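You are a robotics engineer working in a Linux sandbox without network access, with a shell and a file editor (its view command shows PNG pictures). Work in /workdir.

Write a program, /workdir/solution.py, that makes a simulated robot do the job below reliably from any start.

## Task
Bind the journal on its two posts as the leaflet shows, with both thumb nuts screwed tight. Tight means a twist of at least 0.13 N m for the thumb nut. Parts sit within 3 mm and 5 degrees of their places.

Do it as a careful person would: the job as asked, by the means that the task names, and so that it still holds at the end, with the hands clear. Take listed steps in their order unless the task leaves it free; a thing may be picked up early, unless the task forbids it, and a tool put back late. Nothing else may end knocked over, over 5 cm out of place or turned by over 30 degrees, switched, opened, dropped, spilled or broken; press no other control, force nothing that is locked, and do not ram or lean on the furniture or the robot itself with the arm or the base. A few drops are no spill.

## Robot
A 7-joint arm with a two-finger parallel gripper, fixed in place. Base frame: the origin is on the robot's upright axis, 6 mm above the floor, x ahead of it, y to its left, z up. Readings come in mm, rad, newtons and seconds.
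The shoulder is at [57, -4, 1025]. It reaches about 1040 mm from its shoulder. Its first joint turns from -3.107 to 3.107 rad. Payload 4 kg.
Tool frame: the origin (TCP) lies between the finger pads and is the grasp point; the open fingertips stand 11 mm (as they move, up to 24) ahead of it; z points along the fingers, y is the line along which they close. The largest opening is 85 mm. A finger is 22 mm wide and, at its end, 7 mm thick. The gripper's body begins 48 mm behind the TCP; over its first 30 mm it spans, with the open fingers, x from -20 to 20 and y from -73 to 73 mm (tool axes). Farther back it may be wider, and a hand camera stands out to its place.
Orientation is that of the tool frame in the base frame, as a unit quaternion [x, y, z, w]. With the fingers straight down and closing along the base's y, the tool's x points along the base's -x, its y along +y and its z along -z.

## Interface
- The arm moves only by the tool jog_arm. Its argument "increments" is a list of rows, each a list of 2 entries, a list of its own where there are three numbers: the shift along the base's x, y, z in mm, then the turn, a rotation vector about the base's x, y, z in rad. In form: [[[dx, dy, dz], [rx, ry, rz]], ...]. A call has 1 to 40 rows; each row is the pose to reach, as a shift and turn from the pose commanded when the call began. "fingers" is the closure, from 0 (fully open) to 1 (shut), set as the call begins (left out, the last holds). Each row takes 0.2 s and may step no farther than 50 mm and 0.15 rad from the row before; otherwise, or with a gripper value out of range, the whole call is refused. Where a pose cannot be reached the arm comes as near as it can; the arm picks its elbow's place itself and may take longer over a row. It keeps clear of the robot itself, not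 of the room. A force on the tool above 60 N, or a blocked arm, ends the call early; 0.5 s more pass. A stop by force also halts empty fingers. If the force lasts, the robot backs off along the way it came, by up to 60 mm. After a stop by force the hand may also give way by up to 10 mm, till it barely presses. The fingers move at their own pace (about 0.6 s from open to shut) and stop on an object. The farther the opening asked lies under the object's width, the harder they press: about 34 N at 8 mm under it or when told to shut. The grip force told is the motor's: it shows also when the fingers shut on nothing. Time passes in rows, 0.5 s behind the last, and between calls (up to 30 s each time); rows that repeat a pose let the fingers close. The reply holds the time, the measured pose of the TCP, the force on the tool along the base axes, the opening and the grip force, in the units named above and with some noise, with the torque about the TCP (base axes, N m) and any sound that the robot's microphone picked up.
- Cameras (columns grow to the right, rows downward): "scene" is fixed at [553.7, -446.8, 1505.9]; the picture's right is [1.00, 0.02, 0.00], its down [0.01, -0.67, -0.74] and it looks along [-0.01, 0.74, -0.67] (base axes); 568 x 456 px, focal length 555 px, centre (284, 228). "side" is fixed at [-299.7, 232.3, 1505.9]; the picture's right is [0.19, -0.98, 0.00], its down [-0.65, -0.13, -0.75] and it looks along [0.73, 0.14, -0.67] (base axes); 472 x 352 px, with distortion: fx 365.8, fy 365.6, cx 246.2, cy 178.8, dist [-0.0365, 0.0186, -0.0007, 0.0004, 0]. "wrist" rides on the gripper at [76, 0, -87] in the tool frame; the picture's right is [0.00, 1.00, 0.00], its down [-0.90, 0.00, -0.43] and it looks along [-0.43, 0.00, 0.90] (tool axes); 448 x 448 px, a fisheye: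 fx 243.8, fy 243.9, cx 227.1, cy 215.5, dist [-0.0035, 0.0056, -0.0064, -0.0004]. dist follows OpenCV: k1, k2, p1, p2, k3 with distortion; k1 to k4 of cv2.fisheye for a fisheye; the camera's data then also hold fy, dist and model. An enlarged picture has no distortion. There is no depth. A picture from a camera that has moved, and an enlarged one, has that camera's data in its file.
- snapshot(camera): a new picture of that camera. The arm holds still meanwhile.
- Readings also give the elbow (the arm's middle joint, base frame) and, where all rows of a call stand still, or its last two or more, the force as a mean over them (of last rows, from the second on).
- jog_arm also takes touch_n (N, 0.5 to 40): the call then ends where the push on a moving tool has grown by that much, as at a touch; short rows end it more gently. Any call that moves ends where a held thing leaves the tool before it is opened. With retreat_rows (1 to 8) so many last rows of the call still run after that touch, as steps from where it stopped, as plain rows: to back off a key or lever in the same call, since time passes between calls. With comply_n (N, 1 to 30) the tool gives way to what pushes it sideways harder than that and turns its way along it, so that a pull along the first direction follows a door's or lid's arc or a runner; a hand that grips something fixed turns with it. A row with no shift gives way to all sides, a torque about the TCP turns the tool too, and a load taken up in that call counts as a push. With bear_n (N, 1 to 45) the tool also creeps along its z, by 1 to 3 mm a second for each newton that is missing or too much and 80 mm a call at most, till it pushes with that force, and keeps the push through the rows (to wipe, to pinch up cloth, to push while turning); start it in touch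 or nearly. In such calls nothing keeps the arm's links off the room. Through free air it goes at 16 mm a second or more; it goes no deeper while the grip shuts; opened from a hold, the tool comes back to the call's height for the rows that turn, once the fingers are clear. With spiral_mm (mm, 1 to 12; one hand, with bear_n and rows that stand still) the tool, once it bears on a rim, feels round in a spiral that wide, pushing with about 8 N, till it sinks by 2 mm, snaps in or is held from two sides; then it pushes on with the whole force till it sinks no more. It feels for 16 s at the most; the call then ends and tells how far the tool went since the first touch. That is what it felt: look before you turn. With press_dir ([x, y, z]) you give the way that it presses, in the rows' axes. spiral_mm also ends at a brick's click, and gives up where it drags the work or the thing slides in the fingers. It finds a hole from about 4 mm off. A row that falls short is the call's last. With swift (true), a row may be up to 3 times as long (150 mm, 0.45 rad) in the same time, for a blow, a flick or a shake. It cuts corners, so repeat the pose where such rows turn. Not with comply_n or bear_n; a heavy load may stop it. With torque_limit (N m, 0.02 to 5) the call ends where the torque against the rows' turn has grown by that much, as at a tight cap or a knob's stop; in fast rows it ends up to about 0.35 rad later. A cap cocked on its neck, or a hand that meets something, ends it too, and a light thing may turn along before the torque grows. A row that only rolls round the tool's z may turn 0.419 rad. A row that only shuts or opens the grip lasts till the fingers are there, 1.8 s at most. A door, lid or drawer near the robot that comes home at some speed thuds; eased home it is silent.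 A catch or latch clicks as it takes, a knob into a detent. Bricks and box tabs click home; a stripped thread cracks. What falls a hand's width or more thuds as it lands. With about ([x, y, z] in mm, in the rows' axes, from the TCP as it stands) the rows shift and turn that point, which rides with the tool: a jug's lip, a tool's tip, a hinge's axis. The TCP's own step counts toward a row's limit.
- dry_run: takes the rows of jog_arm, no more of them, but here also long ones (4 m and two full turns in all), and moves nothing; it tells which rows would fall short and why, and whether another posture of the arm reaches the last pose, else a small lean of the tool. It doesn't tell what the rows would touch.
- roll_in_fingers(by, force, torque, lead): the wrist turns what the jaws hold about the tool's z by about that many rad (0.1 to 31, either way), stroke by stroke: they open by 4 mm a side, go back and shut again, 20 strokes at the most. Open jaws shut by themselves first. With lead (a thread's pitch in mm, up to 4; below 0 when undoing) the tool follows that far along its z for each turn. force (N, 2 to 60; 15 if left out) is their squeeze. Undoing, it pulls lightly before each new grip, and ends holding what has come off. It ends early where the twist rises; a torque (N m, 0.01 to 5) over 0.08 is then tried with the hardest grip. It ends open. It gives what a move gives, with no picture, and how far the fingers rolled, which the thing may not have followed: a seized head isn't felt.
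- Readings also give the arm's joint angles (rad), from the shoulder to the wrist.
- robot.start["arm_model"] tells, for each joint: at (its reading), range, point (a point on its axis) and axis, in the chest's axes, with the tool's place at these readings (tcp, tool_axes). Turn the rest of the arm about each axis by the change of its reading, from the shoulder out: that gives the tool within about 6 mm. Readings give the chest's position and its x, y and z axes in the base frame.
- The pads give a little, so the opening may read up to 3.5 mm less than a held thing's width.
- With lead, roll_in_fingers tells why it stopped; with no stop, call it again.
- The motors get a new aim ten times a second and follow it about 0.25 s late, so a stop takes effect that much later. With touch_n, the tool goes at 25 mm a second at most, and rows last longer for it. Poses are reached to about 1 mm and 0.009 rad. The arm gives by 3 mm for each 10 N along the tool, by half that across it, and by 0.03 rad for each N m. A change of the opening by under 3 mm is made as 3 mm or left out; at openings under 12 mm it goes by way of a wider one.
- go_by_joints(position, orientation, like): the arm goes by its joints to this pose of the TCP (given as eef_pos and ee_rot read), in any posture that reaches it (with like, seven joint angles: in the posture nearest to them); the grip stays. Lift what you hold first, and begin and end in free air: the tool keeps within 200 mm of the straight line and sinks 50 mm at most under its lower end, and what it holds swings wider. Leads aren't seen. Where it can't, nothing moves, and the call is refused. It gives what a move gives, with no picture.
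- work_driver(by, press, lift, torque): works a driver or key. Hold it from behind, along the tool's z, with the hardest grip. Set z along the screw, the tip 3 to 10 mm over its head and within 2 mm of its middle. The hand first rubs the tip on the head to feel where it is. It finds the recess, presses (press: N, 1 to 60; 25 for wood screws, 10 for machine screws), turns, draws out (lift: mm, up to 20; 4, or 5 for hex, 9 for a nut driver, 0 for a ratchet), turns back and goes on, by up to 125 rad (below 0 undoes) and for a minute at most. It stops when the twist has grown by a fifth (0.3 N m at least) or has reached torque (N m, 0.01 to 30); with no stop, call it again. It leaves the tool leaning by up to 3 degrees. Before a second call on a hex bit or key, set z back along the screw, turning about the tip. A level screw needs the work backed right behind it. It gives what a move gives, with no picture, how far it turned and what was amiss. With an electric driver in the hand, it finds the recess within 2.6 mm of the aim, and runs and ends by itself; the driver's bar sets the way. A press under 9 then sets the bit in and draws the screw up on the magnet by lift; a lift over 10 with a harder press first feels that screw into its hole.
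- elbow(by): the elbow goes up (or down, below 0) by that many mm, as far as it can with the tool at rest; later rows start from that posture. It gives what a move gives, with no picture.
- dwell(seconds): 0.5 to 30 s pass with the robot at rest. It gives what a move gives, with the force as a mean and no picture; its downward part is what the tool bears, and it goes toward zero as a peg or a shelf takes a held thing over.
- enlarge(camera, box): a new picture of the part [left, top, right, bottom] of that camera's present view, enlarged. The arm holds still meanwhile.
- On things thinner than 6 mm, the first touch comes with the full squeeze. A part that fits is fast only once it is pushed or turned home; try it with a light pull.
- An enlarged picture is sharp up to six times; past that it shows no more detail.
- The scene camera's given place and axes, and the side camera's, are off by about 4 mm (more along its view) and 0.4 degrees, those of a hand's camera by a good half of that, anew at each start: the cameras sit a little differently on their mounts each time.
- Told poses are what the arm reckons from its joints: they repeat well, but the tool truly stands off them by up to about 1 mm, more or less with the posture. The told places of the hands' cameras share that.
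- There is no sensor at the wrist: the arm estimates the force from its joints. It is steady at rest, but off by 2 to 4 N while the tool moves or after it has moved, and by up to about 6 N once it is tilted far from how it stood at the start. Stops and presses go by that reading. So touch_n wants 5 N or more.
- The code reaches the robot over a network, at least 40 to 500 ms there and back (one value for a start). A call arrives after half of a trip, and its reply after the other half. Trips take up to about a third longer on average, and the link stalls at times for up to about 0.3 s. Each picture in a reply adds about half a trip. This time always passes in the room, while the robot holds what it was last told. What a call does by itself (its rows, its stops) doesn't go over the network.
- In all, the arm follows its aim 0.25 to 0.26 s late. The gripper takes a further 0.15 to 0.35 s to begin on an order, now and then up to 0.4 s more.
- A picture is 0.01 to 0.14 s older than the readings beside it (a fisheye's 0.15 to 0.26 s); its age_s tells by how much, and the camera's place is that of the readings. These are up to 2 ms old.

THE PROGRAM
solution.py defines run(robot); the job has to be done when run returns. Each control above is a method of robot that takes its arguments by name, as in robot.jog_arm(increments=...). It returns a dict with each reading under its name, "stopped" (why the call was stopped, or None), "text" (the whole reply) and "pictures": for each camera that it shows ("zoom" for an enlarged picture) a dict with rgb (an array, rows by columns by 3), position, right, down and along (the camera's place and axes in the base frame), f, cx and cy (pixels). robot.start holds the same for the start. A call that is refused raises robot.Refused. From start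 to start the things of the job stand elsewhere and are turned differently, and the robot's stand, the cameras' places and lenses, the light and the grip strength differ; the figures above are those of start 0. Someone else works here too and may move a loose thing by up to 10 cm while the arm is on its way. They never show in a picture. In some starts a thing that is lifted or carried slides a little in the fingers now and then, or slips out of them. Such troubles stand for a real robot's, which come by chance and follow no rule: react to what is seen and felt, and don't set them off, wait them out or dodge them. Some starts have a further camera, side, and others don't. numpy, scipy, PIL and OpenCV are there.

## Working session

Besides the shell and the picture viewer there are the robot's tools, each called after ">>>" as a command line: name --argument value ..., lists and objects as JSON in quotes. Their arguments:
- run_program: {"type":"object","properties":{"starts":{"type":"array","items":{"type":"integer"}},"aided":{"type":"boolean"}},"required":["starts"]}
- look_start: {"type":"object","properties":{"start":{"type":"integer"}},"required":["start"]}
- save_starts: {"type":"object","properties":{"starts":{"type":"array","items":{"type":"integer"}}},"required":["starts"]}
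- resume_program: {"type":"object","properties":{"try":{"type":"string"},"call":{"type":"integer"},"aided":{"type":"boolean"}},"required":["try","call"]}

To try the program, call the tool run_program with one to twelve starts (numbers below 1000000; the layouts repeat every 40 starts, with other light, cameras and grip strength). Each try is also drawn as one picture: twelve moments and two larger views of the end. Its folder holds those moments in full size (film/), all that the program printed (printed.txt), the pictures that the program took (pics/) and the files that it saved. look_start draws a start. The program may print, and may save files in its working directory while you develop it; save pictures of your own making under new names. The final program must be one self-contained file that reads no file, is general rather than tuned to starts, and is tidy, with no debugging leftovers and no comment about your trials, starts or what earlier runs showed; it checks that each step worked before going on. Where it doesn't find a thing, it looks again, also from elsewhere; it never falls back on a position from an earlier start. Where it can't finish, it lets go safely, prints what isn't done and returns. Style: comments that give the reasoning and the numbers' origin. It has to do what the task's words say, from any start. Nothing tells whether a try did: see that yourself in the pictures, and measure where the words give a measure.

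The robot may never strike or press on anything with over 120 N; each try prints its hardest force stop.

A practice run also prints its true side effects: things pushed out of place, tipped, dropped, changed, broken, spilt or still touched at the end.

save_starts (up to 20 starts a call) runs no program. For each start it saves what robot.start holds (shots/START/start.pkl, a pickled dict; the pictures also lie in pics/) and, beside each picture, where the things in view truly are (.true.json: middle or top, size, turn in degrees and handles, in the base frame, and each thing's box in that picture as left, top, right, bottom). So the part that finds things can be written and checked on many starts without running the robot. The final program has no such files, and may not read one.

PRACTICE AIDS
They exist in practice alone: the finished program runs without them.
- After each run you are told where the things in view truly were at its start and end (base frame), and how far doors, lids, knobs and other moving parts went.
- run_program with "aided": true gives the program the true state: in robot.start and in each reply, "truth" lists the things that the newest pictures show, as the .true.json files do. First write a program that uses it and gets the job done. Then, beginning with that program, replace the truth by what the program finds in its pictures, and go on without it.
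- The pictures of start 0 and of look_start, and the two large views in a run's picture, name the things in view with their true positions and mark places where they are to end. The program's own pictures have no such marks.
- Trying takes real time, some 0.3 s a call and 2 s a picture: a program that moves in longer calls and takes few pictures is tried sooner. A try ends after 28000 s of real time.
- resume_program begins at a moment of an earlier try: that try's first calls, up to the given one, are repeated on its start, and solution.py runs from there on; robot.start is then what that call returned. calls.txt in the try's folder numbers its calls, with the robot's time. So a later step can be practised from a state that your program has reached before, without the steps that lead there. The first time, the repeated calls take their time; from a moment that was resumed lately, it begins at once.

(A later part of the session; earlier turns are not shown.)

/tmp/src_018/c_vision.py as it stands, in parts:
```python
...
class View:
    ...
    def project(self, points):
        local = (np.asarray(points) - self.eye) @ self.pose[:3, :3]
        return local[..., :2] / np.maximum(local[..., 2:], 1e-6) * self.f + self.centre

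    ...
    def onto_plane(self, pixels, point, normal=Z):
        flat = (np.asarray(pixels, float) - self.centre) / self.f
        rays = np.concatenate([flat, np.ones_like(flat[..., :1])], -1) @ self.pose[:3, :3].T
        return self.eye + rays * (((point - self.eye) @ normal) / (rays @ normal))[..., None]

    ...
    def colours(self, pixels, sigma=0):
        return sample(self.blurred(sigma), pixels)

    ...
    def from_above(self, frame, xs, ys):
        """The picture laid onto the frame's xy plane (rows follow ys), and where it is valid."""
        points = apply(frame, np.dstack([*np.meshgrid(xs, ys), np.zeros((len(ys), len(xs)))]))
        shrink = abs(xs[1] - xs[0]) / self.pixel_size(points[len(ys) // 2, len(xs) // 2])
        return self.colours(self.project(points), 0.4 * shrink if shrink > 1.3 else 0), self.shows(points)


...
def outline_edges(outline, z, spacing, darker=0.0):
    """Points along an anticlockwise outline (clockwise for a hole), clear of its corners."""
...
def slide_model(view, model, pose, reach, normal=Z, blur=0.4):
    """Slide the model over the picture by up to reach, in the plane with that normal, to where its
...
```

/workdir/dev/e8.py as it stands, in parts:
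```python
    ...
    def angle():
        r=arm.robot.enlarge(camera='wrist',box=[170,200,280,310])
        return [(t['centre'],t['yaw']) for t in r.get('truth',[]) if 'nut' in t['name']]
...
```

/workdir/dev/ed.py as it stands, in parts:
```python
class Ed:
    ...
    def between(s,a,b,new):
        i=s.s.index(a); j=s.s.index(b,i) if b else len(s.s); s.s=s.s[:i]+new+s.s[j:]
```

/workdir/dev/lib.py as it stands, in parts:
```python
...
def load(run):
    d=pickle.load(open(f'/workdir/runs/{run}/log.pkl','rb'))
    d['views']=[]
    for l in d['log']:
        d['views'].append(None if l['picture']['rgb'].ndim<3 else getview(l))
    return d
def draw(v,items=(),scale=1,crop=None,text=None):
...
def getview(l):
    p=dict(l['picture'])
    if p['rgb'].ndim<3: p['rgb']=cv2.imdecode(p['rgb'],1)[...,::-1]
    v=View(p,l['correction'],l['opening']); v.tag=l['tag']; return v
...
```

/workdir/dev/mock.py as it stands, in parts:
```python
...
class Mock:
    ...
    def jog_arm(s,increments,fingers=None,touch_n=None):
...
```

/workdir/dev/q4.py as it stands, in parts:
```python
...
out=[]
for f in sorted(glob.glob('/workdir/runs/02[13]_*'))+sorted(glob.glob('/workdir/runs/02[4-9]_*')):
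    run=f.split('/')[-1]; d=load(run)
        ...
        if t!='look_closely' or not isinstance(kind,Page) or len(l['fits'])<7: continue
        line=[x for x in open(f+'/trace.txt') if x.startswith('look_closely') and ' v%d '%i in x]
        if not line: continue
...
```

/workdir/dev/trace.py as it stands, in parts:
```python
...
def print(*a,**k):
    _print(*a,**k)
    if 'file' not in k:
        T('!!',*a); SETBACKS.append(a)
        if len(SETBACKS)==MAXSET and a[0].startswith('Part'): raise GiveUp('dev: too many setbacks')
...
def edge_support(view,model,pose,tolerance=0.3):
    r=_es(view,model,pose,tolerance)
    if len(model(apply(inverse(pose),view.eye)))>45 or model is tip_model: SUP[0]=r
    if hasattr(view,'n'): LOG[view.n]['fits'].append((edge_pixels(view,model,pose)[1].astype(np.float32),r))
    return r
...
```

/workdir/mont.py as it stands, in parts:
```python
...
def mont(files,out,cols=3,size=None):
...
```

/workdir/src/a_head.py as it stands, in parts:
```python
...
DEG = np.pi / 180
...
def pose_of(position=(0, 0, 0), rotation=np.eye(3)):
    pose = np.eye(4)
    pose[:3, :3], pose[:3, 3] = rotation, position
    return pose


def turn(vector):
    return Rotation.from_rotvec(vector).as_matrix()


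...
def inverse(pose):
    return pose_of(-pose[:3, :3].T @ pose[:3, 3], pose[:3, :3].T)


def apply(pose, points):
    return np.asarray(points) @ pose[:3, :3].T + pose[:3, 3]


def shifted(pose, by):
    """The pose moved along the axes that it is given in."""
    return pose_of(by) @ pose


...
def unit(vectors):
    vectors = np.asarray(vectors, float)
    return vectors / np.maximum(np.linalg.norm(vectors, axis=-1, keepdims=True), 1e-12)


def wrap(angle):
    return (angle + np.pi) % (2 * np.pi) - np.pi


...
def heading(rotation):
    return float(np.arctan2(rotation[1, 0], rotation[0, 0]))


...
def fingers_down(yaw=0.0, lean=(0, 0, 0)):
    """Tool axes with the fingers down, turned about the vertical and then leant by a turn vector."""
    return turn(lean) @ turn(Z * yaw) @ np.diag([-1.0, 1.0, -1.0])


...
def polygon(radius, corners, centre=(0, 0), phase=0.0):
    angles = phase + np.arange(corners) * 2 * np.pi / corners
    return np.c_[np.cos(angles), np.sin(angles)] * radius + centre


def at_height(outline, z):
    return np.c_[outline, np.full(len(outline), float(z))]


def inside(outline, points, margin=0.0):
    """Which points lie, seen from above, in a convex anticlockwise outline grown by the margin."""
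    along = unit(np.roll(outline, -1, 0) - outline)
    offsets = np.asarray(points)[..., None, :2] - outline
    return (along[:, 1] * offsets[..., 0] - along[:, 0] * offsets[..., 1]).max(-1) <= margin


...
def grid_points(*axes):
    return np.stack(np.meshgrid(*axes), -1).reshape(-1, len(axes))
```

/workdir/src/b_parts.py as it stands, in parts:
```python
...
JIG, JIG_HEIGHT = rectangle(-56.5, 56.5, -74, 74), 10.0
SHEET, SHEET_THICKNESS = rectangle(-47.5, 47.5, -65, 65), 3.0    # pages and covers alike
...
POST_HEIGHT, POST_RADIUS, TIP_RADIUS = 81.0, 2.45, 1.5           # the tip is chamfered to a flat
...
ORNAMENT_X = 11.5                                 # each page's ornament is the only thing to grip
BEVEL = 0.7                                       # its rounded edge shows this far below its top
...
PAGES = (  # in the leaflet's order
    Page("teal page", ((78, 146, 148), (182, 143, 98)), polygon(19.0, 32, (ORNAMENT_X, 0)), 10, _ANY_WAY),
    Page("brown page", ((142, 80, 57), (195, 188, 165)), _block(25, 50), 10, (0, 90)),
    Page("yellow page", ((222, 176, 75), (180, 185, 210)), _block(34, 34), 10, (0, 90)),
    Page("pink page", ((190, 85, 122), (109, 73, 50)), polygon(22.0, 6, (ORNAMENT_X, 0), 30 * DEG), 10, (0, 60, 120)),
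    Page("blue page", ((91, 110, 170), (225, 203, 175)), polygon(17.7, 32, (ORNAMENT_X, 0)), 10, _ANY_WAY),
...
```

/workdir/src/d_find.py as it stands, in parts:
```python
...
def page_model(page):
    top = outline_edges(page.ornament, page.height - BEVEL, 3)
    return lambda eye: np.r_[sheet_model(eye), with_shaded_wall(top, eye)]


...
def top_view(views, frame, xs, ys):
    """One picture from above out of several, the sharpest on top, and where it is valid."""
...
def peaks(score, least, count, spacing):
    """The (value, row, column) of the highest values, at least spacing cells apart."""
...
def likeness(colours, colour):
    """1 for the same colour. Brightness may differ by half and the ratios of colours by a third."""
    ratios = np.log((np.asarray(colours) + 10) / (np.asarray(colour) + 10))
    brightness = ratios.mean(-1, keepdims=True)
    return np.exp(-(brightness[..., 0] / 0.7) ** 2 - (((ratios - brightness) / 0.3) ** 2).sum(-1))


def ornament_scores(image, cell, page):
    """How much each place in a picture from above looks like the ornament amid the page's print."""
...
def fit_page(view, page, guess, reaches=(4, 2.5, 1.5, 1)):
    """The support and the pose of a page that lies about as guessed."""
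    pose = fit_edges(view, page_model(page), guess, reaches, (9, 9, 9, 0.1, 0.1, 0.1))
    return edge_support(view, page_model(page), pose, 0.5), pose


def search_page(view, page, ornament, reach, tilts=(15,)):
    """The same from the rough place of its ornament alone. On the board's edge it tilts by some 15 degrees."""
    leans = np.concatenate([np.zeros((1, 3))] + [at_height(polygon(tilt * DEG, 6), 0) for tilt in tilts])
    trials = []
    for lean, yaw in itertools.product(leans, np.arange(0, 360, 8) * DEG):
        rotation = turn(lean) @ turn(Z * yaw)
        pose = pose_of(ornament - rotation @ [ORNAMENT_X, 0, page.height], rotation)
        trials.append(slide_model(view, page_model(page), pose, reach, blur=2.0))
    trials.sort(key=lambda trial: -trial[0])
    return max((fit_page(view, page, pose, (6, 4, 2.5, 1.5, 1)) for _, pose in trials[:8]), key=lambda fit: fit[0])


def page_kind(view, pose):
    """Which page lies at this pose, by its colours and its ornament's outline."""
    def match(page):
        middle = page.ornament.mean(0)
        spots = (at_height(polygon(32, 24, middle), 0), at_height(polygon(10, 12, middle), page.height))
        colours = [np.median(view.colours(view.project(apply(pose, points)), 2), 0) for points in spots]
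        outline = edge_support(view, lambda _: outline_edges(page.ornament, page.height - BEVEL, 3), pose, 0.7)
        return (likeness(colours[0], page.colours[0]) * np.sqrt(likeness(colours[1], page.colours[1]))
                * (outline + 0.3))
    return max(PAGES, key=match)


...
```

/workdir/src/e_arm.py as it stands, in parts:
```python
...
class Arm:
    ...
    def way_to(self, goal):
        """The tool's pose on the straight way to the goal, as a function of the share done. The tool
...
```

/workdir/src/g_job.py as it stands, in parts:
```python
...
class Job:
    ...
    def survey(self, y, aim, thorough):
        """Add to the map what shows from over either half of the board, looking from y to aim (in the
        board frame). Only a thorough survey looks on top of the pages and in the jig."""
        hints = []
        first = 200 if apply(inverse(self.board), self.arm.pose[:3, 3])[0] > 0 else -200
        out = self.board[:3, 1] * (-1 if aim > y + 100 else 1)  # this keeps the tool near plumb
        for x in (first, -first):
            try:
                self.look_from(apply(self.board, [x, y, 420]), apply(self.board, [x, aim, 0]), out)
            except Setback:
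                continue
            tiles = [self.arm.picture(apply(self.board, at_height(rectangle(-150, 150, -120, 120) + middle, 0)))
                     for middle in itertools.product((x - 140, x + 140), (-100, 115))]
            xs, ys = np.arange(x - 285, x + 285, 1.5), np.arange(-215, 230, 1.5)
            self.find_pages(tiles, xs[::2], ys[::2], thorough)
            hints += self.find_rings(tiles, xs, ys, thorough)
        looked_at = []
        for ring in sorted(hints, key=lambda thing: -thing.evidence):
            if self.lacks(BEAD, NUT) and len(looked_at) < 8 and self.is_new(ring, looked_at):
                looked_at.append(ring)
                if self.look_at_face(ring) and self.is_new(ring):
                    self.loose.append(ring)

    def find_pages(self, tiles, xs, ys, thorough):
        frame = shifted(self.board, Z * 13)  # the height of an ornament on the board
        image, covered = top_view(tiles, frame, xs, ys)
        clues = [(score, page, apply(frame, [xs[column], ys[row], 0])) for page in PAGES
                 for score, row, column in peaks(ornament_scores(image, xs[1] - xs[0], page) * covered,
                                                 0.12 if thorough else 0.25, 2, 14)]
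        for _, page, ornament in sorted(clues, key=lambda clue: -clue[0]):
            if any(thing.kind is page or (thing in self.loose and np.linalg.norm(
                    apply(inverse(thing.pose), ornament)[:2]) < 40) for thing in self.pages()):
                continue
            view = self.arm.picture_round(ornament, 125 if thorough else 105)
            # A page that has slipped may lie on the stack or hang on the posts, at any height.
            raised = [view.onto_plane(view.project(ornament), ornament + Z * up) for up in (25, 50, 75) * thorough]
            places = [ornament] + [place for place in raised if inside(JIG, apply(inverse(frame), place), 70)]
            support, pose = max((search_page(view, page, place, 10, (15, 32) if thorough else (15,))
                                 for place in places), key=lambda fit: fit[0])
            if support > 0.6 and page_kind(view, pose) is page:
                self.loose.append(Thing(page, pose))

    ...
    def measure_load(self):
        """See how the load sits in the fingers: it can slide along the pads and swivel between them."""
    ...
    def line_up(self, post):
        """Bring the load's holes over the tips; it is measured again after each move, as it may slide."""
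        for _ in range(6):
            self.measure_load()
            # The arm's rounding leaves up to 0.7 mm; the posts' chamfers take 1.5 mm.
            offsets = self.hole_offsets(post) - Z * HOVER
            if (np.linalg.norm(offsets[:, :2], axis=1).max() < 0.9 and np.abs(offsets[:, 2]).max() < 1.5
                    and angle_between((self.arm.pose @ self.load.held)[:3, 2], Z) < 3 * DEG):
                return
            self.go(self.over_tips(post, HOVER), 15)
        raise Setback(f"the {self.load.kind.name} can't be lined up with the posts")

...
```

View /tmp/a.png

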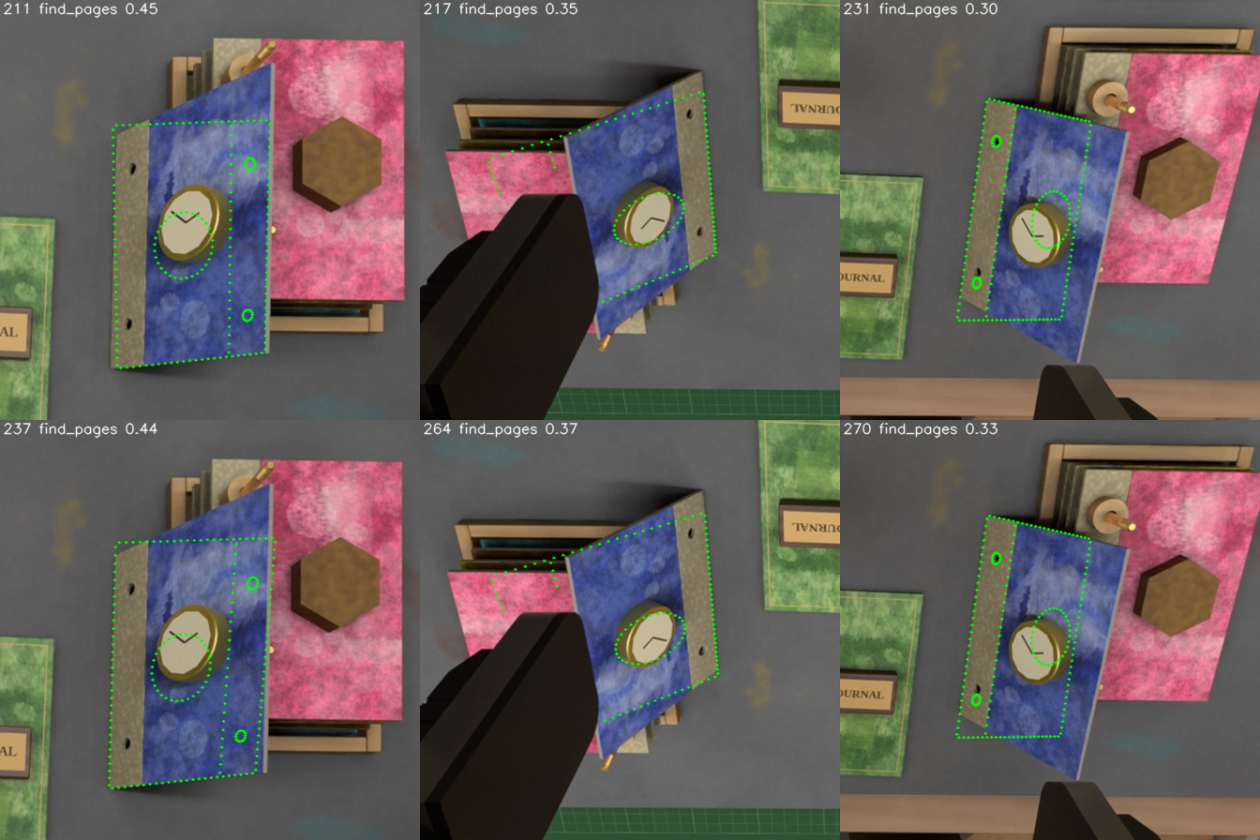

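```bash
cd /workdir && cat > dev/q7.py <<'EOF'
from dev.lib import *
D=pickle.load(open('/tmp/pcol.pkl','rb'))
ch=lambda c:(lambda r:r-r.mean(-1,keepdims=True))(np.log(np.asarray(c)+10))
print('spine',np.median([d[5] for d in D],0), ch([d[5] for d in D]).std(0))
for k in range(6):
    E=[d for d in D if d[2]==k]
    pr,orn,sp=[np.array([d[j] for d in E]) for j in (3,4,5)]
    print(PAGES[k].name,PAGES[k].colours,np.median(pr,0),np.median(orn,0),'\n   ref',ch(PAGES[k].colours[0]),'mean',ch(pr).mean(0),'sd',ch(pr).std(0),'rel sd',(ch(pr)-ch(sp)).std(0),'| orn',ch(PAGES[k].colours[1]),ch(orn).mean(0),ch(orn).std(0))
    O=np.array([d[6] for d in E]); print('   outline min true %.2f'%O[:,k].min(),'max others',O.max(0))
for name,f in dict(old=lambda a,b,o:a*b*(o+.3),sq=lambda a,b,o:a*b*(o+.1)**2,cube=lambda a,b,o:a*b*(o+.1)**3,sqrt=lambda a,b,o:np.sqrt(a*b)*(o+.1)**2).items():
    R=[]
    for d in D:
        sc=np.array([f(likeness(d[3],p.colours[0]),np.sqrt(likeness(d[4],p.colours[1])),d[6][j]) for j,p in enumerate(PAGES)])
        R.append(sc[d[2]]/np.delete(sc,d[2]).max())
    print(name,np.sort(R)[:10])
EOF
python3 -m dev.q7
```

```text
spine [101.89  88.33  64.92] [0.08 0.06 0.07]
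teal page ((78, 146, 148), (182, 143, 98)) [55.96 95.14 83.23] [110.07  78.79  54.82] 
   ref [-0.39  0.19  0.2 ] mean [-0.25  0.17  0.08] sd [0.07 0.04 0.05] rel sd [0.06 0.06 0.05] | orn [ 0.27  0.04 -0.31] [ 0.32  0.04 -0.36] [0.05 0.05 0.07]
   outline min true 0.88 max others [1.   0.44 0.48 0.55 0.19 0.43]
brown page ((142, 80, 57), (195, 188, 165)) [99.25 60.7  40.58] [135.55 117.37  92.49] 
   ref [ 0.45 -0.08 -0.37] mean [ 0.41 -0.03 -0.38] sd [0.05 0.07 0.09] rel sd [0.03 0.04 0.05] | orn [ 0.06  0.03 -0.09] [ 0.14  0.03 -0.17] [0.04 0.04 0.06]
   outline min true 0.98 max others [0.53 1.   0.56 0.46 0.41 0.46]
yellow page ((222, 176, 75), (180, 185, 210)) [150.36 110.35  45.23] [134.32 128.64 123.79] 
   ref [ 0.41  0.19 -0.6 ] mean [ 0.46  0.2  -0.66] sd [0.07 0.09 0.14] rel sd [0.05 0.05 0.1 ] | orn [-0.06 -0.03  0.09] [ 0.06  0.01 -0.07] [0.04 0.03 0.04]
   outline min true 0.91 max others [0.31 0.38 1.   0.2  0.47 0.28]
pink page ((190, 85, 122), (109, 73, 50)) [128.97  66.11  82.08] [68.11 44.82 27.49] 
   ref [ 0.39 -0.36 -0.03] mean [ 0.35 -0.25 -0.1 ] sd [0.05 0.07 0.08] rel sd [0.04 0.05 0.05] | orn [ 0.35 -0.01 -0.34] [ 0.39  0.03 -0.42] [0.05 0.07 0.1 ]
   outline min true 0.86 max others [0.45 0.52 0.43 1.   0.15 0.47]
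blue page ((91, 110, 170), (225, 203, 175)) [59.   67.73 96.91] [149.72 131.76 109.16] 
   ref [-0.25 -0.08  0.33] mean [-0.18 -0.07  0.25] sd [0.05 0.03 0.05] rel sd [0.05 0.04 0.06] | orn [ 0.11  0.01 -0.13] [ 0.13  0.04 -0.18] [0.03 0.04 0.05]
   outline min true 0.78 max others [0.03 0.41 0.56 0.24 1.   0.51]
front cover ((98, 137, 76), (150, 120, 65)) [57.05 73.31 42.11] [98.52 75.75 30.64] 
   ref [-0.03  0.28 -0.25] mean [ 0.03  0.26 -0.29] sd [0.04 0.05 0.07] rel sd [0.03 0.03 0.04] | orn [ 0.32  0.11 -0.44] [ 0.41  0.15 -0.56] [0.07 0.06 0.11]
   outline min true 0.69 max others [0.47 0.46 0.46 0.35 0.42 0.94]
old [0.51 1.48 1.72 1.77 1.84 1.97 2.18 2.18 2.48 2.85]
sq [2.17 4.77 4.86 5.38 6.19 6.42 6.45 7.04 8.64 8.93]
cube [ 6.93 10.79 12.29 12.29 14.58 15.61 18.56 18.56 20.18 21.31]
sqrt [4.7  4.89 5.3  5.63 5.86 6.15 6.21 6.62 6.86 7.33]
```

```bash
cd /workdir && cat > dev/q8.py <<'EOF'
# far views of the pages in the first survey
from dev.p1 import *
import re
D=[]
for f in sorted(glob.glob('/workdir/runs/02[13]_*'))+sorted(glob.glob('/workdir/runs/02[4-9]_*')):
    run=f.split('/')[-1]; d=load(run)
    line=next(x for x in open(f+'/trace.txt') if x.startswith('survey'))
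    P={m[1]:d['B']@pose_of(np.array(m[2].split(),float),turn(Z*float(m[3])*DEG)) for m in re.finditer(r'(\w+) \[([^\]]*)\] y(-?\d+) t([\d.]+)',line) if m[1] not in('bead','nut') and float(m[4])<4}
    last=int(re.search(r' v(\d+) ',line)[1])
    tiles=[]
    for i,l in enumerate(d['log'][:last+1]):
        t=l['tag'].split('/')[-1]
        if t=='survey': tiles.append(getview(l))
        if t!='find_pages': continue
        view=getview(l); c=view.onto_plane(np.array(view.rgb.shape[1::-1])/2,d['B'][:3,3]+13*Z)
        n=min(P,key=lambda n:np.linalg.norm(P[n][:3,3]-c))
        if np.linalg.norm(P[n][:3,3]-c)>50: continue
        k=[p.name.split()[0] for p in PAGES].index(n); s,pose=fit_page(view,PAGES[k],P[n])
        if s<0.6: continue
        col=lambda pts: np.median(view.colours(view.project(apply(pose, pts)), 2), 0)
        pr=col(at_height(polygon(32,24,(ORNAMENT_X,0)),0)); orn=col(at_height(polygon(10,12,(ORNAMENT_X,0)),10))
        sp=col(at_height(grid_points([-40,-30],np.arange(-30,31,10)),0))
        out=[edge_support(view, lambda _: outline_edges(page.ornament, page.height - BEVEL, 3), pose, 0.7) for page in PAGES]
        o=apply(inverse(d['B'])@pose,[ORNAMENT_X,0,10]); xs,ys=o[0]+np.arange(-60,61,3.),o[1]+np.arange(-60,61,3.)
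        im,cov=top_view(tiles[-4:],shifted(d['B'],13*Z),xs,ys)
        D.append((run,i,k,pr,orn,sp,np.array(out),im))
pickle.dump(D,open('/tmp/pcolfar.pkl','wb')); print(len(D))
EOF
python3 -m dev.q8; sed 's#/tmp/pcol.pkl#/tmp/pcolfar.pkl#' dev/q7.py > dev/q7b.py; cat >> dev/q7b.py <<'EOF'
for k,p in enumerate(PAGES): print(p.name,np.sort([ornament_scores(d[7],3.,p)[15:26,15:26].max() for d in D if d[2]==k]))
EOF
python3 -m dev.q7b
```

```text
113
spine [154.4  140.2  108.18] [0.09 0.06 0.07]
teal page ((78, 146, 148), (182, 143, 98)) [ 87.91 151.44 144.03] [180.22 146.07  99.96] 
   ref [-0.39  0.19  0.2 ] mean [-0.32  0.19  0.13] sd [0.05 0.03 0.06] rel sd [0.05 0.05 0.06] | orn [ 0.27  0.04 -0.31] [ 0.28  0.05 -0.33] [0.05 0.06 0.07]
   outline min true 0.81 max others [1.   0.35 0.34 0.55 0.25 0.42]
brown page ((142, 80, 57), (195, 188, 165)) [145.75  93.45  60.84] [204.79 186.57 166.5 ] 
   ref [ 0.45 -0.08 -0.37] mean [ 0.4  -0.02 -0.38] sd [0.05 0.06 0.09] rel sd [0.03 0.03 0.05] | orn [ 0.06  0.03 -0.09] [ 0.1   0.03 -0.13] [0.04 0.03 0.05]
   outline min true 1.00 max others [0.4  1.   0.47 0.45 0.38 0.38]
yellow page ((222, 176, 75), (180, 185, 210)) [222.98 177.35  75.22] [203.01 198.54 196.75] 
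   ref [ 0.41  0.19 -0.6 ] mean [ 0.41  0.2  -0.62] sd [0.07 0.07 0.11] rel sd [0.05 0.04 0.09] | orn [-0.06 -0.03  0.09] [ 0.02  0.   -0.02] [0.04 0.03 0.04]
   outline min true 0.75 max others [0.24 0.25 0.98 0.23 0.42 0.22]
pink page ((190, 85, 122), (109, 73, 50)) [185.94 100.25 128.87] [112.85  74.92  49.84] 
   ref [ 0.39 -0.36 -0.03] mean [ 0.32 -0.26 -0.06] sd [0.05 0.07 0.08] rel sd [0.03 0.04 0.05] | orn [ 0.35 -0.01 -0.34] [ 0.37  0.02 -0.38] [0.05 0.07 0.09]
   outline min true 0.50 max others [0.4  0.41 0.36 0.88 0.14 0.42]
blue page ((91, 110, 170), (225, 203, 175)) [ 84.91 100.16 156.05] [217.02 199.61 177.75] 
   ref [-0.25 -0.08  0.33] mean [-0.22 -0.07  0.29] sd [0.05 0.03 0.05] rel sd [0.05 0.05 0.06] | orn [ 0.11  0.01 -0.13] [ 0.1   0.03 -0.13] [0.04 0.04 0.05]
   outline min true 0.84 max others [0.12 0.41 0.57 0.18 1.   0.38]
front cover ((98, 137, 76), (150, 120, 65)) [104.69 131.49  74.41] [185.93 153.29  77.75] 
   ref [-0.03  0.28 -0.25] mean [ 0.04  0.24 -0.28] sd [0.04 0.04 0.07] rel sd [0.02 0.02 0.03] | orn [ 0.32  0.11 -0.44] [ 0.33  0.13 -0.45] [0.05 0.05 0.09]
   outline min true 0.48 max others [0.29 0.33 0.32 0.29 0.32 0.88]
old [3.7  3.8  4.86 5.17 5.31 5.63 6.1  6.24 6.64 6.65]
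sq [11.   11.31 12.39 13.37 14.49 15.05 18.58 19.75 24.55 24.93]
cube [22.79 23.88 26.79 31.72 33.05 36.97 48.1  48.11 51.71 52.19]
sqrt [ 6.77  6.78  8.08  8.18  8.68  9.64 10.11 10.44 10.71 10.82]
teal page [0.36 0.42 0.43 0.46 0.47 0.57 0.59 0.6  0.6  0.62 0.66 0.67 0.68 0.68 0.68]
brown page [0.4  0.47 0.49 0.5  0.51 0.59 0.6  0.61 0.62 0.63 0.65 0.66 0.69 0.69 0.69 0.72 0.73]
yellow page [0.31 0.33 0.45 0.45 0.47 0.48 0.49 0.51 0.54 0.55 0.55 0.56 0.56 0.57 0.58 0.58 0.59 0.61 0.61 0.63 0.65]
pink page [0.3  0.33 0.33 0.45 0.54 0.54 0.57 0.61 0.65 0.66 0.68 0.69 0.7  0.72 0.73 0.82]
blue page [0.47 0.51 0.53 0.56 0.57 0.58 0.6  0.61 0.64 0.68 0.7  0.7  0.72 0.73 0.73 0.75 0.75 0.76 0.77 0.78 0.78 0.78]
front cover [0.38 0.48 0.5  0.51 0.51 0.52 0.54 0.54 0.54 0.54 0.55 0.56 0.57 0.59 0.61 0.63 0.65 0.66 0.66 0.66 0.67 0.69]
```

```bash
cd /workdir && python3 - <<'EOF'
from dev.ed import Ed
with Ed('src/b_parts.py') as e:
    e.rep('((78, 146, 148), (182, 143, 98))','((80, 137, 129), (165, 132, 91))')
    e.rep('((142, 80, 57), (195, 188, 165))','((132, 84, 55), (185, 168, 148))')
    e.rep('((222, 176, 75), (180, 185, 210))','((203, 160, 68), (184, 178, 175))')
    e.rep('((190, 85, 122), (109, 73, 50))','((170, 91, 116), (103, 68, 45))')
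    e.rep('((91, 110, 170), (225, 203, 175))','((79, 93, 142), (198, 181, 158))')
    e.rep('((98, 137, 76), (150, 120, 65))','((92, 117, 66), (165, 134, 66))')
with Ed('src/d_find.py') as e:
    e.rep('''    """Which page lies at this pose, by its colours and its ornament's outline."""''','''    """Which page lies at this pose. Colours shift with the light, so the ornament's outline counts for more."""''')
    e.rep('* (outline + 0.3))','* (outline + 0.1) ** 3)')
EOF
python3 -m dev.q7b | tail -10; python3 -m dev.q7 | tail -4; python3 -m dev.q1 | tail -30
```

```text
old [2.4  2.84 3.33 3.93 4.47 4.75 4.77 4.91 5.87 6.25]
sq [ 8.42  8.44  9.09  9.15 10.49 11.04 14.13 18.8  23.09 23.9 ]
cube [18.42 20.22 20.56 20.74 23.26 23.29 34.4  52.   55.38 56.56]
sqrt [ 6.09  6.24  6.88  7.    7.08  8.03  9.15  9.99 10.45 10.98]
teal page [0.48 0.55 0.56 0.56 0.59 0.61 0.65 0.69 0.69 0.69 0.7  0.71 0.72 0.74 0.74]
brown page [0.48 0.49 0.51 0.53 0.55 0.59 0.61 0.62 0.67 0.68 0.7  0.7  0.73 0.73 0.76 0.76 0.77]
yellow page [0.39 0.42 0.42 0.43 0.44 0.45 0.52 0.56 0.56 0.56 0.58 0.6  0.61 0.62 0.63 0.64 0.64 0.64 0.65 0.66 0.7 ]
pink page [0.42 0.47 0.49 0.52 0.56 0.62 0.64 0.64 0.64 0.67 0.68 0.73 0.76 0.77 0.78 0.8 ]
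blue page [0.5  0.54 0.54 0.65 0.65 0.65 0.66 0.66 0.67 0.68 0.69 0.7  0.7  0.73 0.73 0.74 0.76 0.76 0.76 0.77 0.77 0.79]
front cover [0.26 0.39 0.41 0.44 0.46 0.51 0.51 0.53 0.54 0.56 0.57 0.58 0.59 0.59 0.61 0.61 0.63 0.65 0.66 0.66 0.67 0.71]
old [1.43 1.97 1.98 1.99 2.02 2.18 3.45 3.72 4.   4.17]
sq [ 5.24  5.38  5.98  6.12  6.19  6.42  8.44 12.31 12.49 12.74]
cube [11.61 12.28 14.48 14.57 16.55 17.64 19.56 29.21 30.58 31.22]
sqrt [5.08 5.3  5.86 5.92 6.07 6.53 7.38 7.9  8.32 8.57]
   0.3   0.3018_start5 114 yellow page [-0.36 -0.04  1.48] tilt 1.1 sup 0.76 yellow page
   0.3   0.3018_start5 131 pink page None
018_start5 132 pink page None
018_start5 177 pink page [-0.23  0.02  0.2 ] tilt 0.2 sup 0.82 pink page
   0.3   0.3018_start5 198 blue page [-0.14  0.55 -0.26] tilt 0.1 sup 0.92 blue page
018_start5 205 spacer bead None
018_start5 206 spacer bead None
   0.3   0.2018_start5 257 front cover [-0.27  1.55 -0.55] tilt 0.2 sup 0.77 front cover
   -1.2018_start5 268 thumb nut None
018_start5 269 thumb nut None
018_start6 58 teal page [-0.35  0.28  0.24] tilt 0.1 sup 0.93 teal page
   0.3   0.3018_start6 79 brown page [0.09 1.23 0.04] tilt 0.4 sup 0.86 brown page
   0.4   0.4018_start6 100 yellow page [-0.18  1.59  0.5 ] tilt 0.1 sup 0.83 yellow page
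018_start6 102 spacer bead None
018_start6 103 spacer bead None
   0.1   0.1018_start6 162 pink page [-0.65  1.07  0.68] tilt 0.3 sup 0.86 pink page
018_start6 164 spacer bead None
018_start6 165 spacer bead None
   0.2   0.2018_start6 219 blue page [-0.23  2.07  0.06] tilt 0.3 sup 0.88 blue page
   0.4018_start6 231 spacer bead None
018_start6 232 spacer bead None
   0.5018_start6 273 front cover [-0.19  2.09 -0.44] tilt 0.1 sup 0.76 front cover
   -0.7018_start7 66 teal page [0.31 0.28 0.25] tilt 0.7 sup 0.95 teal page
   0.4   0.3018_start7 88 brown page [1.11 0.32 0.54] tilt 0.4 sup 0.90 brown page
   0.4   0.4018_start7 108 yellow page [ 0.79 -0.85  0.78] tilt 0.3 sup 0.75 yellow page
   0.3   0.4018_start7 135 pink page [ 0.81 -0.19  0.6 ] tilt 0.5 sup 0.83 pink page
   0.4   0.5018_start7 156 blue page [ 1.14 -1.03  0.09] tilt 0.2 sup 0.95 blue page
   0.6   0.5018_start7 204 front cover [ 1.12 -0.02  0.03] tilt 0.0 sup 0.85 front cover
   -1.1   -0.8020_start10 66 teal page None
020_start12 224 teal page None
```

```bash
cd /workdir && python3 - <<'EOF'
from dev.ed import Ed
with Ed('src/b_parts.py') as e:
    e.rep('((92, 117, 66), (165, 134, 66))','((96, 127, 70), (158, 126, 62))')
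with Ed('src/d_find.py') as e:
    e.between('def search_page(','def page_kind(','''def search_page(view, page, ornament, reach, floors=()):
    """The same from the rough place of its ornament alone. A page lies flat, or tilts by some 15 degrees
    on the board's edge. With floors (base heights) it may stand on one of them, propped up at any angle."""
    top, yaws = np.array([ORNAMENT_X, 0, page.height]), [turn(Z * yaw * DEG) for yaw in range(0, 360, 8)]
    guesses = [(ornament, turn(lean) @ yaw) for lean in [np.zeros(3), *at_height(polygon(15 * DEG, 6), 0)]
               for yaw in yaws]
    tilts = [np.zeros(3)] + [edge * tilt * DEG for edge in (X, Y, -X, -Y) for tilt in (12, 25, 38, 50, 62)]
    for floor, yaw, tilt in itertools.product(floors, yaws, tilts):
        rotation = yaw @ turn(tilt)
        height = floor + ((top - at_height(SHEET, -SHEET_THICKNESS)) @ rotation[2]).max()
        guesses.append((view.onto_plane(view.project(ornament), Z * height), rotation))
    trials = sorted((slide_model(view, page_model(page), pose_of(place - rotation @ top, rotation), reach, blur=2.0)
                     for place, rotation in guesses if rotation[:, 2] @ unit(view.eye - place) > 0.3),
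                    key=lambda trial: -trial[0])
    return max((fit_page(view, page, pose, (6, 4, 2.5, 1.5, 1)) for _, pose in trials[:40 if floors else 8]),
               key=lambda fit: fit[0])


''')
EOF
sed -n '/^def search_page/,/^def blob/p' src/d_find.py; python3 -m dev.q7b | tail -1
cat > dev/q9.py <<'EOF'
from dev.lib import *
d=load('023_start18'); B=d['B']; ims=[]; page=PAGES[4]
for i in (211,217,231,237,264,270):
    v=getview(d['log'][i]); c=v.onto_plane(np.array(v.rgb.shape[1::-1])/2,B[:3,3]+13*Z)
    xs=np.arange(-60,61,3.); im,_=v.from_above(pose_of(c),xs,xs); s,r,k=next(peaks(ornament_scores(im,3.,page),0,1,1)); c=c+[xs[k],xs[r],0]
    t=time.time(); s2,p=search_page(v,page,c,14,[B[2,3]+h for h in (0,25,50,75)]); q=inverse(B)@p
    print(i,'%.2f'%s,apply(inverse(B),c),'%.2f'%s2,q[:3,3],q[:3,2],'%.1f s'%(time.time()-t),page_kind(v,p).name); ims.append(draw(v,[(page_model(page),p)]))
mont.mont(ims,'/tmp/a.png',3,420)
EOF
python3 -m dev.q9
```

```text
def search_page(view, page, ornament, reach, floors=()):
    """The same from the rough place of its ornament alone. A page lies flat, or tilts by some 15 degrees
    on the board's edge. With floors (base heights) it may stand on one of them, propped up at any angle."""
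    top, yaws = np.array([ORNAMENT_X, 0, page.height]), [turn(Z * yaw * DEG) for yaw in range(0, 360, 8)]
    guesses = [(ornament, turn(lean) @ yaw) for lean in [np.zeros(3), *at_height(polygon(15 * DEG, 6), 0)]
               for yaw in yaws]
    tilts = [np.zeros(3)] + [edge * tilt * DEG for edge in (X, Y, -X, -Y) for tilt in (12, 25, 38, 50, 62)]
    for floor, yaw, tilt in itertools.product(floors, yaws, tilts):
        rotation = yaw @ turn(tilt)
        height = floor + ((top - at_height(SHEET, -SHEET_THICKNESS)) @ rotation[2]).max()
        guesses.append((view.onto_plane(view.project(ornament), Z * height), rotation))
    trials = sorted((slide_model(view, page_model(page), pose_of(place - rotation @ top, rotation), reach, blur=2.0)
                     for place, rotation in guesses if rotation[:, 2] @ unit(view.eye - place) > 0.3),
                    key=lambda trial: -trial[0])
    return max((fit_page(view, page, pose, (6, 4, 2.5, 1.5, 1)) for _, pose in trials[:40 if floors else 8]),
               key=lambda fit: fit[0])


def page_kind(view, pose):
    """Which page lies at this pose. Colours shift with the light, so the ornament's outline counts for more."""
    def match(page):
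        middle = page.ornament.mean(0)
        spots = (at_height(polygon(32, 24, middle), 0), at_height(polygon(10, 12, middle), page.height))
        colours = [np.median(view.colours(view.project(apply(pose, points)), 2), 0) for points in spots]
        outline = edge_support(view, lambda _: outline_edges(page.ornament, page.height - BEVEL, 3), pose, 0.7)
        return (likeness(colours[0], page.colours[0]) * np.sqrt(likeness(colours[1], page.colours[1]))
                * (outline + 0.1) ** 3)
    return max(PAGES, key=match)


def blob_scores(image, cell):
front cover [0.24 0.37 0.4  0.43 0.48 0.5  0.51 0.52 0.55 0.55 0.56 0.57 0.57 0.6  0.61 0.61 0.63 0.64 0.65 0.66 0.66 0.69]
211 0.59 [-46.04 -17.63  13.  ] 0.81 [-64.52 -29.23  46.22] [-0.86  0.03  0.51] 7.1 s blue page
217 0.54 [-46.18   5.68  13.  ] 0.82 [-66.74 -29.84  44.38] [-0.87  0.02  0.5 ] 5.9 s blue page
231 0.56 [-46.69 -43.48  13.  ] 0.79 [-63.56 -27.71  46.09] [-0.86  0.    0.51] 7.1 s blue page
237 0.57 [-47.27 -15.5   13.  ] 0.80 [-64.14 -29.03  45.9 ] [-0.86  0.03  0.51] 7.2 s blue page
264 0.55 [-47.01   3.8   13.  ] 0.83 [-66.58 -29.15  43.38] [-0.87  0.02  0.5 ] 5.8 s blue page
270 0.54 [-46.28 -45.38  13.  ] 0.79 [-63.39 -27.79  45.64] [-0.86  0.01  0.51] 7.1 s blue page
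```

View /tmp/a.png

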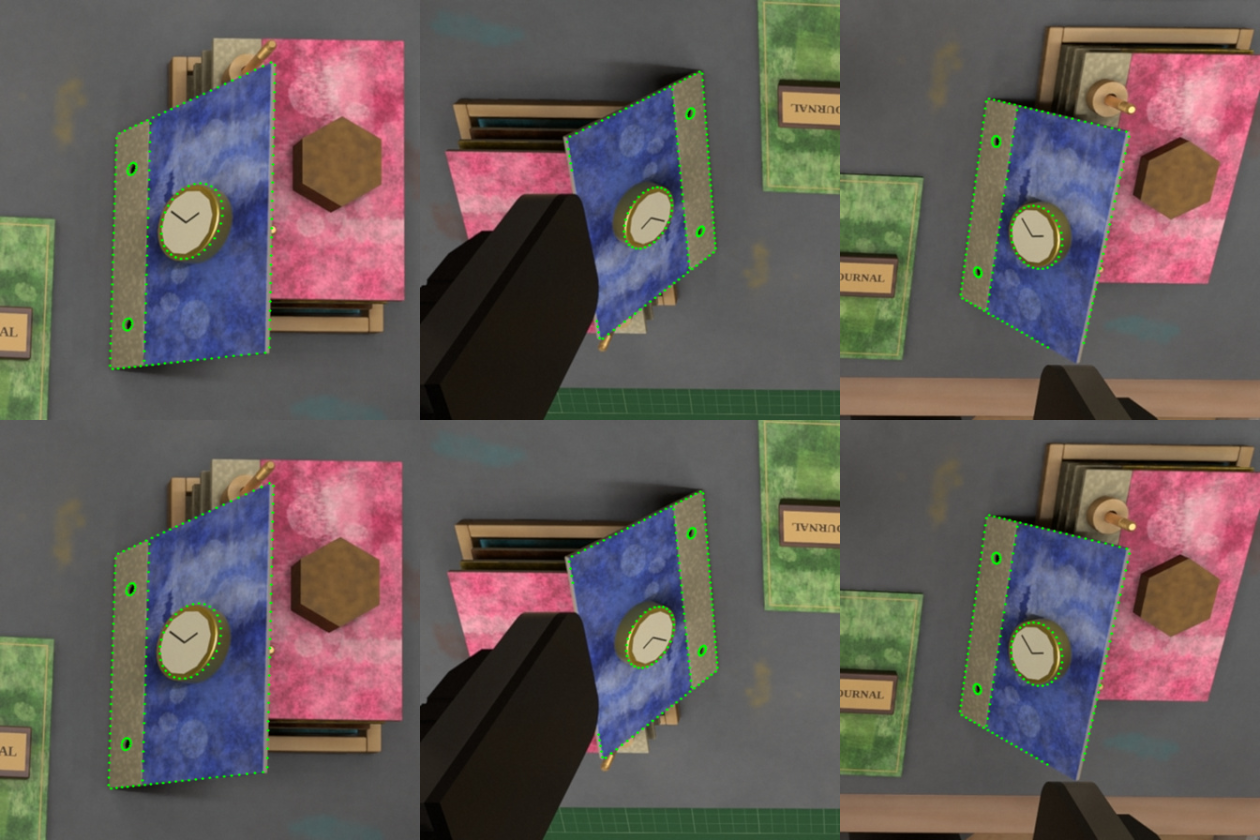

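```bash
cd /workdir && python3 - <<'EOF'
from dev.ed import Ed
with Ed('src/g_job.py') as e:
    e.rep('0.12 if thorough else 0.25, 2, 14)]','0.12 if thorough else 0.2, 2, 14)]')
    e.between('''            # A page that has slipped may lie on the stack''','''            if support > 0.6 and page_kind(view, pose) is page:''','''            # A page that has slipped may lean on the stack, lie on it or hang on the posts, at any height.
            at_jig = inside(JIG, apply(inverse(frame), ornament), 90)
            floors = self.board[2, 3] + np.arange(0, POST_HEIGHT, 25) if thorough and at_jig else ()
            support, pose = search_page(view, page, ornament, 14 if thorough else 10, tuple(floors))
''')
    e.rep('''        for _ in range(6):
            self.measure_load()
            # The arm's rounding leaves up to 0.7 mm; the posts' chamfers take 1.5 mm.
''','''        # The arm's rounding leaves up to 0.7 mm; the posts' chamfers take 1.5 mm.
        for tolerance in (0.9, 0.9, 0.9, 1.1, 1.2, 1.3):
            self.measure_load()
''')
    e.rep('axis=1).max() < 0.9 and','axis=1).max() < tolerance and')
EOF
grep -n "" runs/023_start18/calls.txt | sed -n 392,402p; grep -n '!!' -B6 -A3 runs/023_start18/trace.txt | tail -40 | cut -c1-260; ls shots; grep -n '!!' -B4 -A6 runs/023_start19/trace.txt | cut -c1-250
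```

```text
392:392 478.7 s jog_arm
393:393 478.9 s enlarge
394:394 479.1 s enlarge
395:395 479.3 s enlarge
396:396 481.1 s jog_arm
397:397 482.1 s jog_arm
398:398 484.0 s jog_arm
399:399 486.6 s jog_arm
400:400 488.3 s jog_arm
401:401 488.5 s enlarge
402:402 491.1 s jog_arm
196-plan_grasp[c386 v192 0.1s] [-287.1   80.2   28.8] y46 t0.6 held [-8.16 -8.13 24.76] sk0.0 direct True
197-measure_load[c391 v193 0.0s] [-7.92 -6.61 23.7 ] sk1.1 sup0.91 part [-297.3   79.7   35.3] y1 t1.4 F[ 0.  -0.9 -2.4]
198-pick[c391 v193 0.5s] open 35.1 q[-0.08  0.9  -1.28]
199-find_tips[c394 v195 0.1s] True [-37.47 -39.96 -37.26  44.06] sup0.82 
200-measure_load[c395 v196 0.0s] [-8.75 -7.33 24.4 ] sk1.3 sup0.81 part [-104.   -45.    94.6] y-1 t0.5 F[-0.7 -1.4 -3.2]
201-  call 396 jog_arm {} eef_pos: [417.2, 343.3, 867.7] | contact_force: [-0.4, -1.1, -2.1] | moment: [0.3, -0.11, 0.03] | opening: 0.0 | stopped in row 6: the held thing left the tool; the commanded pose is now the measured one
202:!! Part 13: a move ended early (stopped in row 6: the held thing left the tool; the commanded pose is now the measured one).
203-find_on_posts[c401 v197 0.0s] None sup0.31
204-find_on_posts[c404 v198 0.0s] None sup0.48
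205-find_rings[c413 v206 1.2s] hints 
--
219-find_rings[c494 v265 0.5s] hints 
220-survey[c494 v265 7.6s] True 2 beads 2 nuts: front [-169.7  -74.2    3.1] y-2 t0.7 e0; nut [257.8 -48.9   5. ] y0 t0.1 e51; bead [198.6 -52.8   5. ] y-0 t0.0 e50; nut [260.3 175.9 -13. ] y-0 t0.1 e35; bead [ 245.7 -177.   -13. ] y-0 t0.0 e49
221-find_rings[c503 v271 0.5s] hints 
222-find_rings[c508 v275 0.5s] hints 
223-survey[c508 v275 7.8s] True 2 beads 2 nuts: front [-169.7  -74.2    3.1] y-2 t0.7 e0; nut [257.8 -48.9   5. ] y0 t0.1 e51; bead [198.6 -52.8   5. ] y-0 t0.0 e50; nut [260.3 175.9 -13. ] y-0 t0.1 e35; bead [ 245.7 -177.   -13. ] y-0 t0.0 e49
224-take_stock[c508 v275 24.6s] 2 beads 2 nuts 5 pages
225:!! Stopped, as no blue page was found that can be gripped. Not done: blue page, spacer bead, spacer bead, front cover, thumb nut, thumb nut.
226-wall 1012 s
0
1
10
11
12
13
14
15
16
17
18
19
2
3
4
5
6
7
8
9
3-find_rings[c41 v29 0.6s] hints 
4-survey[c41 v29 6.6s] False 10 beads 2 nuts: pink [300.5 -77.2   2.9] y-3 t0.4 e0; teal [352.  126.4   3.1] y17 t0.3 e0; bead [225.7  66.1   5. ] y-0 t0.2 e63; bead [  22.5 -117.8    5. ] y-0 t0.1 e59; bead [105.5  35.2   5. ] y-0 t0.1 e60; bead [ -
5-take_stock[c41 v29 6.6s] 10 beads 2 nuts 6 pages
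6-plan_grasp[c41 v29 0.2s] [362.9 129.7  27.6] y-178 t0.3 held [11.12 -2.98 24.43] sk0.0 direct True
7:!! Part 1: a move ended early (out of reach).
8-find_on_posts[c47 v30 0.1s] None sup0.26
9-find_on_posts[c50 v31 0.1s] None sup0.26
10-find_rings[c65 v45 1.1s] hints 
11-find_rings[c75 v53 0.6s] hints 
12-survey[c75 v53 6.7s] False 10 beads 2 nuts: pink [300.2 -77.    3.2] y-3 t0.4 e0; teal [351.5 126.5   3.5] y17 t0.3 e0; bead [225.2  66.7   5. ] y-0 t0.2 e61; bead [138.   46.6   5. ] y-0 t0.1 e61; bead [ -25.1 -124.5    5. ] y-0 t0.1 e58; bead [ 
13-take_stock[c75 v53 6.7s] 10 beads 2 nuts 6 pages
--
57-measure_load[c145 v83 0.0s] [-1.09 -0.54 21.64] sk8.0 sup0.79 part [-34.9  42.3  71.4] y15 t1.3 F[-0.1 -0.1  0.3]
58-find_on_posts[c149 v84 0.0s] [-35.5  41.1  11.1] y-0 t0.2 sup0.87
59-add[c149 v84 1.5s] ==== 3 spacer bead done at 224 s, wall 236
60-plan_grasp[c149 v84 0.1s] [-393.  -131.2   21.1] y67 t12.4 held [11.28 -0.56 22.75] sk0.0 direct True
61:!! Part 4: a move ended early (out of reach).
62-find_on_posts[c156 v85 0.1s] None sup0.30
63-find_on_posts[c158 v86 0.0s] None sup0.45
64-find_rings[c171 v98 1.0s] hints 
65-find_rings[c181 v106 0.5s] hints 
66-survey[c181 v106 4.5s] False 8 beads 2 nuts: pink [299.8 -76.7   3.2] y-3 t0.4 e0; bead [137.7  46.7   5. ] y-0 t0.1 e62; bead [ -25.5 -124.4    5. ] y0 t0.1 e56; bead [ -61.4 -103.4    5. ] y-0 t0.1 e60; bead [  57.4 -138.4    5. ] y-0 t0.0 e57; 
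67-take_stock[c181 v106 4.5s] 8 beads 2 nuts 6 pages
--
266-find_on_posts[c518 v239 0.0s] [-33.7  42.6  76.6] y0 t0.1 sup0.87
267-  call 520 roll_in_fingers {'by': 31, 'lead': 0.8, 'torque': 0.2015} eef_pos: [493.3, 34.3, 857.0] | contact_force: [-1.2, 0.5, -1.4] | mean force: [-1.33, 0.47, -1.34] | moment: [-0.02, -0.4, -0.01] | opening: 32.0 | fingers rolled: 5.655 | stro
268-find_on_posts[c521 v240 0.0s] [-34.4  43.2  76. ] y0 t0.4 sup0.97
269-add[c522 v240 2.3s] ==== 18 thumb nut done at 1127 s, wall 5638
270:!! The journal is bound and both nuts are tight.
271-wall 5640 s
```

```bash
cd /workdir && cat > dev/q10.py <<'EOF'
from dev.p1 import *
j=job(19,'023_start19'); d=load('023_start19'); B=d['B']; print(B[:3,3],heading(B)/DEG,j.arm.shoulder)
def raw(s,pose):
    wrist = pose[:3, 3] - s.hand * pose[:3, 2] - s.shoulder
    span, a, b = np.linalg.norm(wrist), s.upper_arm, s.forearm
    bend = np.arccos(np.clip((span ** 2 - a * a - b * b) / (2 * a * b), -1, 1))
    swivel = np.arctan2(wrist[1], wrist[0])
    lift = np.arccos(wrist[2] / span) - np.arctan2(b * np.sin(bend), a + b * np.cos(bend))
    rest = (turn(Z * swivel) @ turn(Y * (lift + bend))).T @ pose[:3, :3]
    twist, nod = -np.arctan2(rest[1, 2], rest[0, 2]), np.arccos(np.clip(rest[2, 2], -1, 1))
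    return np.array([swivel, lift, 0, bend, twist, nod, wrap(np.pi - np.arctan2(rest[2, 1], -rest[2, 0]))])
for v,g,y in ((29,[362.9,129.7,92],-178),(84,[-393,-131,86],67)):
    j.arm.aim=d['log'][v]['arm']; j.arm.joints=raw(j.arm,j.arm.aim)
    goal=B@pose_of(g,fingers_down((y+180)*DEG)); w=j.arm.way_to(goal)
    for s in np.linspace(0,1,11): print('%.1f'%s,w(s)[:3,3],raw(j.arm,w(s)))
print(j.arm.robot.start['arm_model']['range'])
EOF
python3 -m dev.q10; sed -n '40,46p;148,155p' runs/023_start19/calls.txt
```

```text
[452.15  -1.47 759.44] -87.62120530843757 [  59.9    0.1 1024.8]
0.0 [ 281.1  192.  1067. ] [ 1.16 -0.23  0.    2.1   0.47  1.11 -1.3 ]
0.1 [ 312.67  136.93 1045.44] [ 0.81 -0.28  0.    2.18  0.36  0.96 -0.77]
0.2 [ 344.24   81.87 1023.89] [ 0.43 -0.25  0.    2.21  0.19  0.83 -0.17]
0.3 [ 375.81   26.8  1002.33] [ 0.11 -0.15  0.    2.2   0.03  0.76  0.4 ]
0.4 [407.38 -28.27 980.77] [-0.12 -0.01  0.    2.14 -0.07  0.73  0.85]
0.5 [438.95 -83.34 959.22] [-0.27  0.15  0.    2.04 -0.11  0.74  1.19]
0.6 [ 470.52 -138.4   937.66] [-0.38  0.3   0.    1.9  -0.11  0.77  1.46]
0.7 [ 502.09 -193.47  916.11] [-0.46  0.46  0.    1.72 -0.09  0.84  1.68]
0.8 [ 533.66 -248.54  894.55] [-0.51  0.62  0.    1.51 -0.06  0.94  1.87]
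0.9 [ 565.23 -303.61  872.99] [-0.55  0.78  0.    1.25 -0.03  1.07  2.06]
1.0 [ 596.8  -358.67  851.44] [-0.59  0.97  0.    0.92 -0.    1.24  2.24]
0.0 [494.2  36.2 879.3] [ 0.11  0.56  0.    1.67  0.05  1.02 -2.73]
0.1 [475.28  71.16 875.91] [ 0.19  0.54  0.    1.74  0.04  0.98 -2.58]
0.2 [456.35 106.11 872.53] [ 0.28  0.52  0.    1.79  0.02  0.94 -2.43]
0.3 [437.43 141.07 869.14] [ 0.36  0.5   0.    1.83  0.01  0.9  -2.29]
0.4 [418.5  176.02 865.75] [ 0.46  0.49  0.    1.86  0.    0.87 -2.15]
0.5 [399.58 210.98 862.37] [ 0.55  0.49  0.    1.87 -0.01  0.84 -2.02]
0.6 [380.65 245.93 858.98] [ 0.65  0.5   0.    1.88 -0.01  0.82 -1.89]
0.7 [361.73 280.89 855.6 ] [ 0.74  0.51  0.    1.87 -0.01  0.8  -1.76]
0.8 [342.8  315.84 852.21] [ 0.83  0.53  0.    1.84 -0.01  0.79 -1.63]
0.9 [323.88 350.8  848.82] [ 0.92  0.56  0.    1.81 -0.01  0.79 -1.5 ]
1.0 [304.95 385.76 845.44] [ 1.    0.59  0.    1.76 -0.    0.79 -1.36]
[[-3.05433, 3.05433], [-2.19911, 2.19911], [-3.05433, 3.05433], [0.03491, 2.53073], [-3.05433, 3.05433], [-2.04204, 2.04204], [-3.05433, 3.05433]]
40 55.9 s enlarge
41 57.1 s enlarge
42 60.5 s jog_arm
43 65.2 s jog_arm
44 66.4 s jog_arm
45 70.9 s jog_arm
46 72.7 s jog_arm
148 224.3 s jog_arm
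149 224.6 s enlarge
150 226.9 s jog_arm
151 230.3 s jog_arm
152 231.6 s jog_arm
153 234.2 s jog_arm
154 240.6 s go_by_joints
155 242.4 s jog_arm
```

```bash
cd /workdir && cat > solution.py <<'EOF'
def run(robot):
    print(robot.start['text']); print(list(robot.start), list(robot.start['pictures']))
    print(robot.jog_arm(increments=[[[0,0,0],[0,0,0]]]*2)['text'])
EOF
```

```text
(no output)
```

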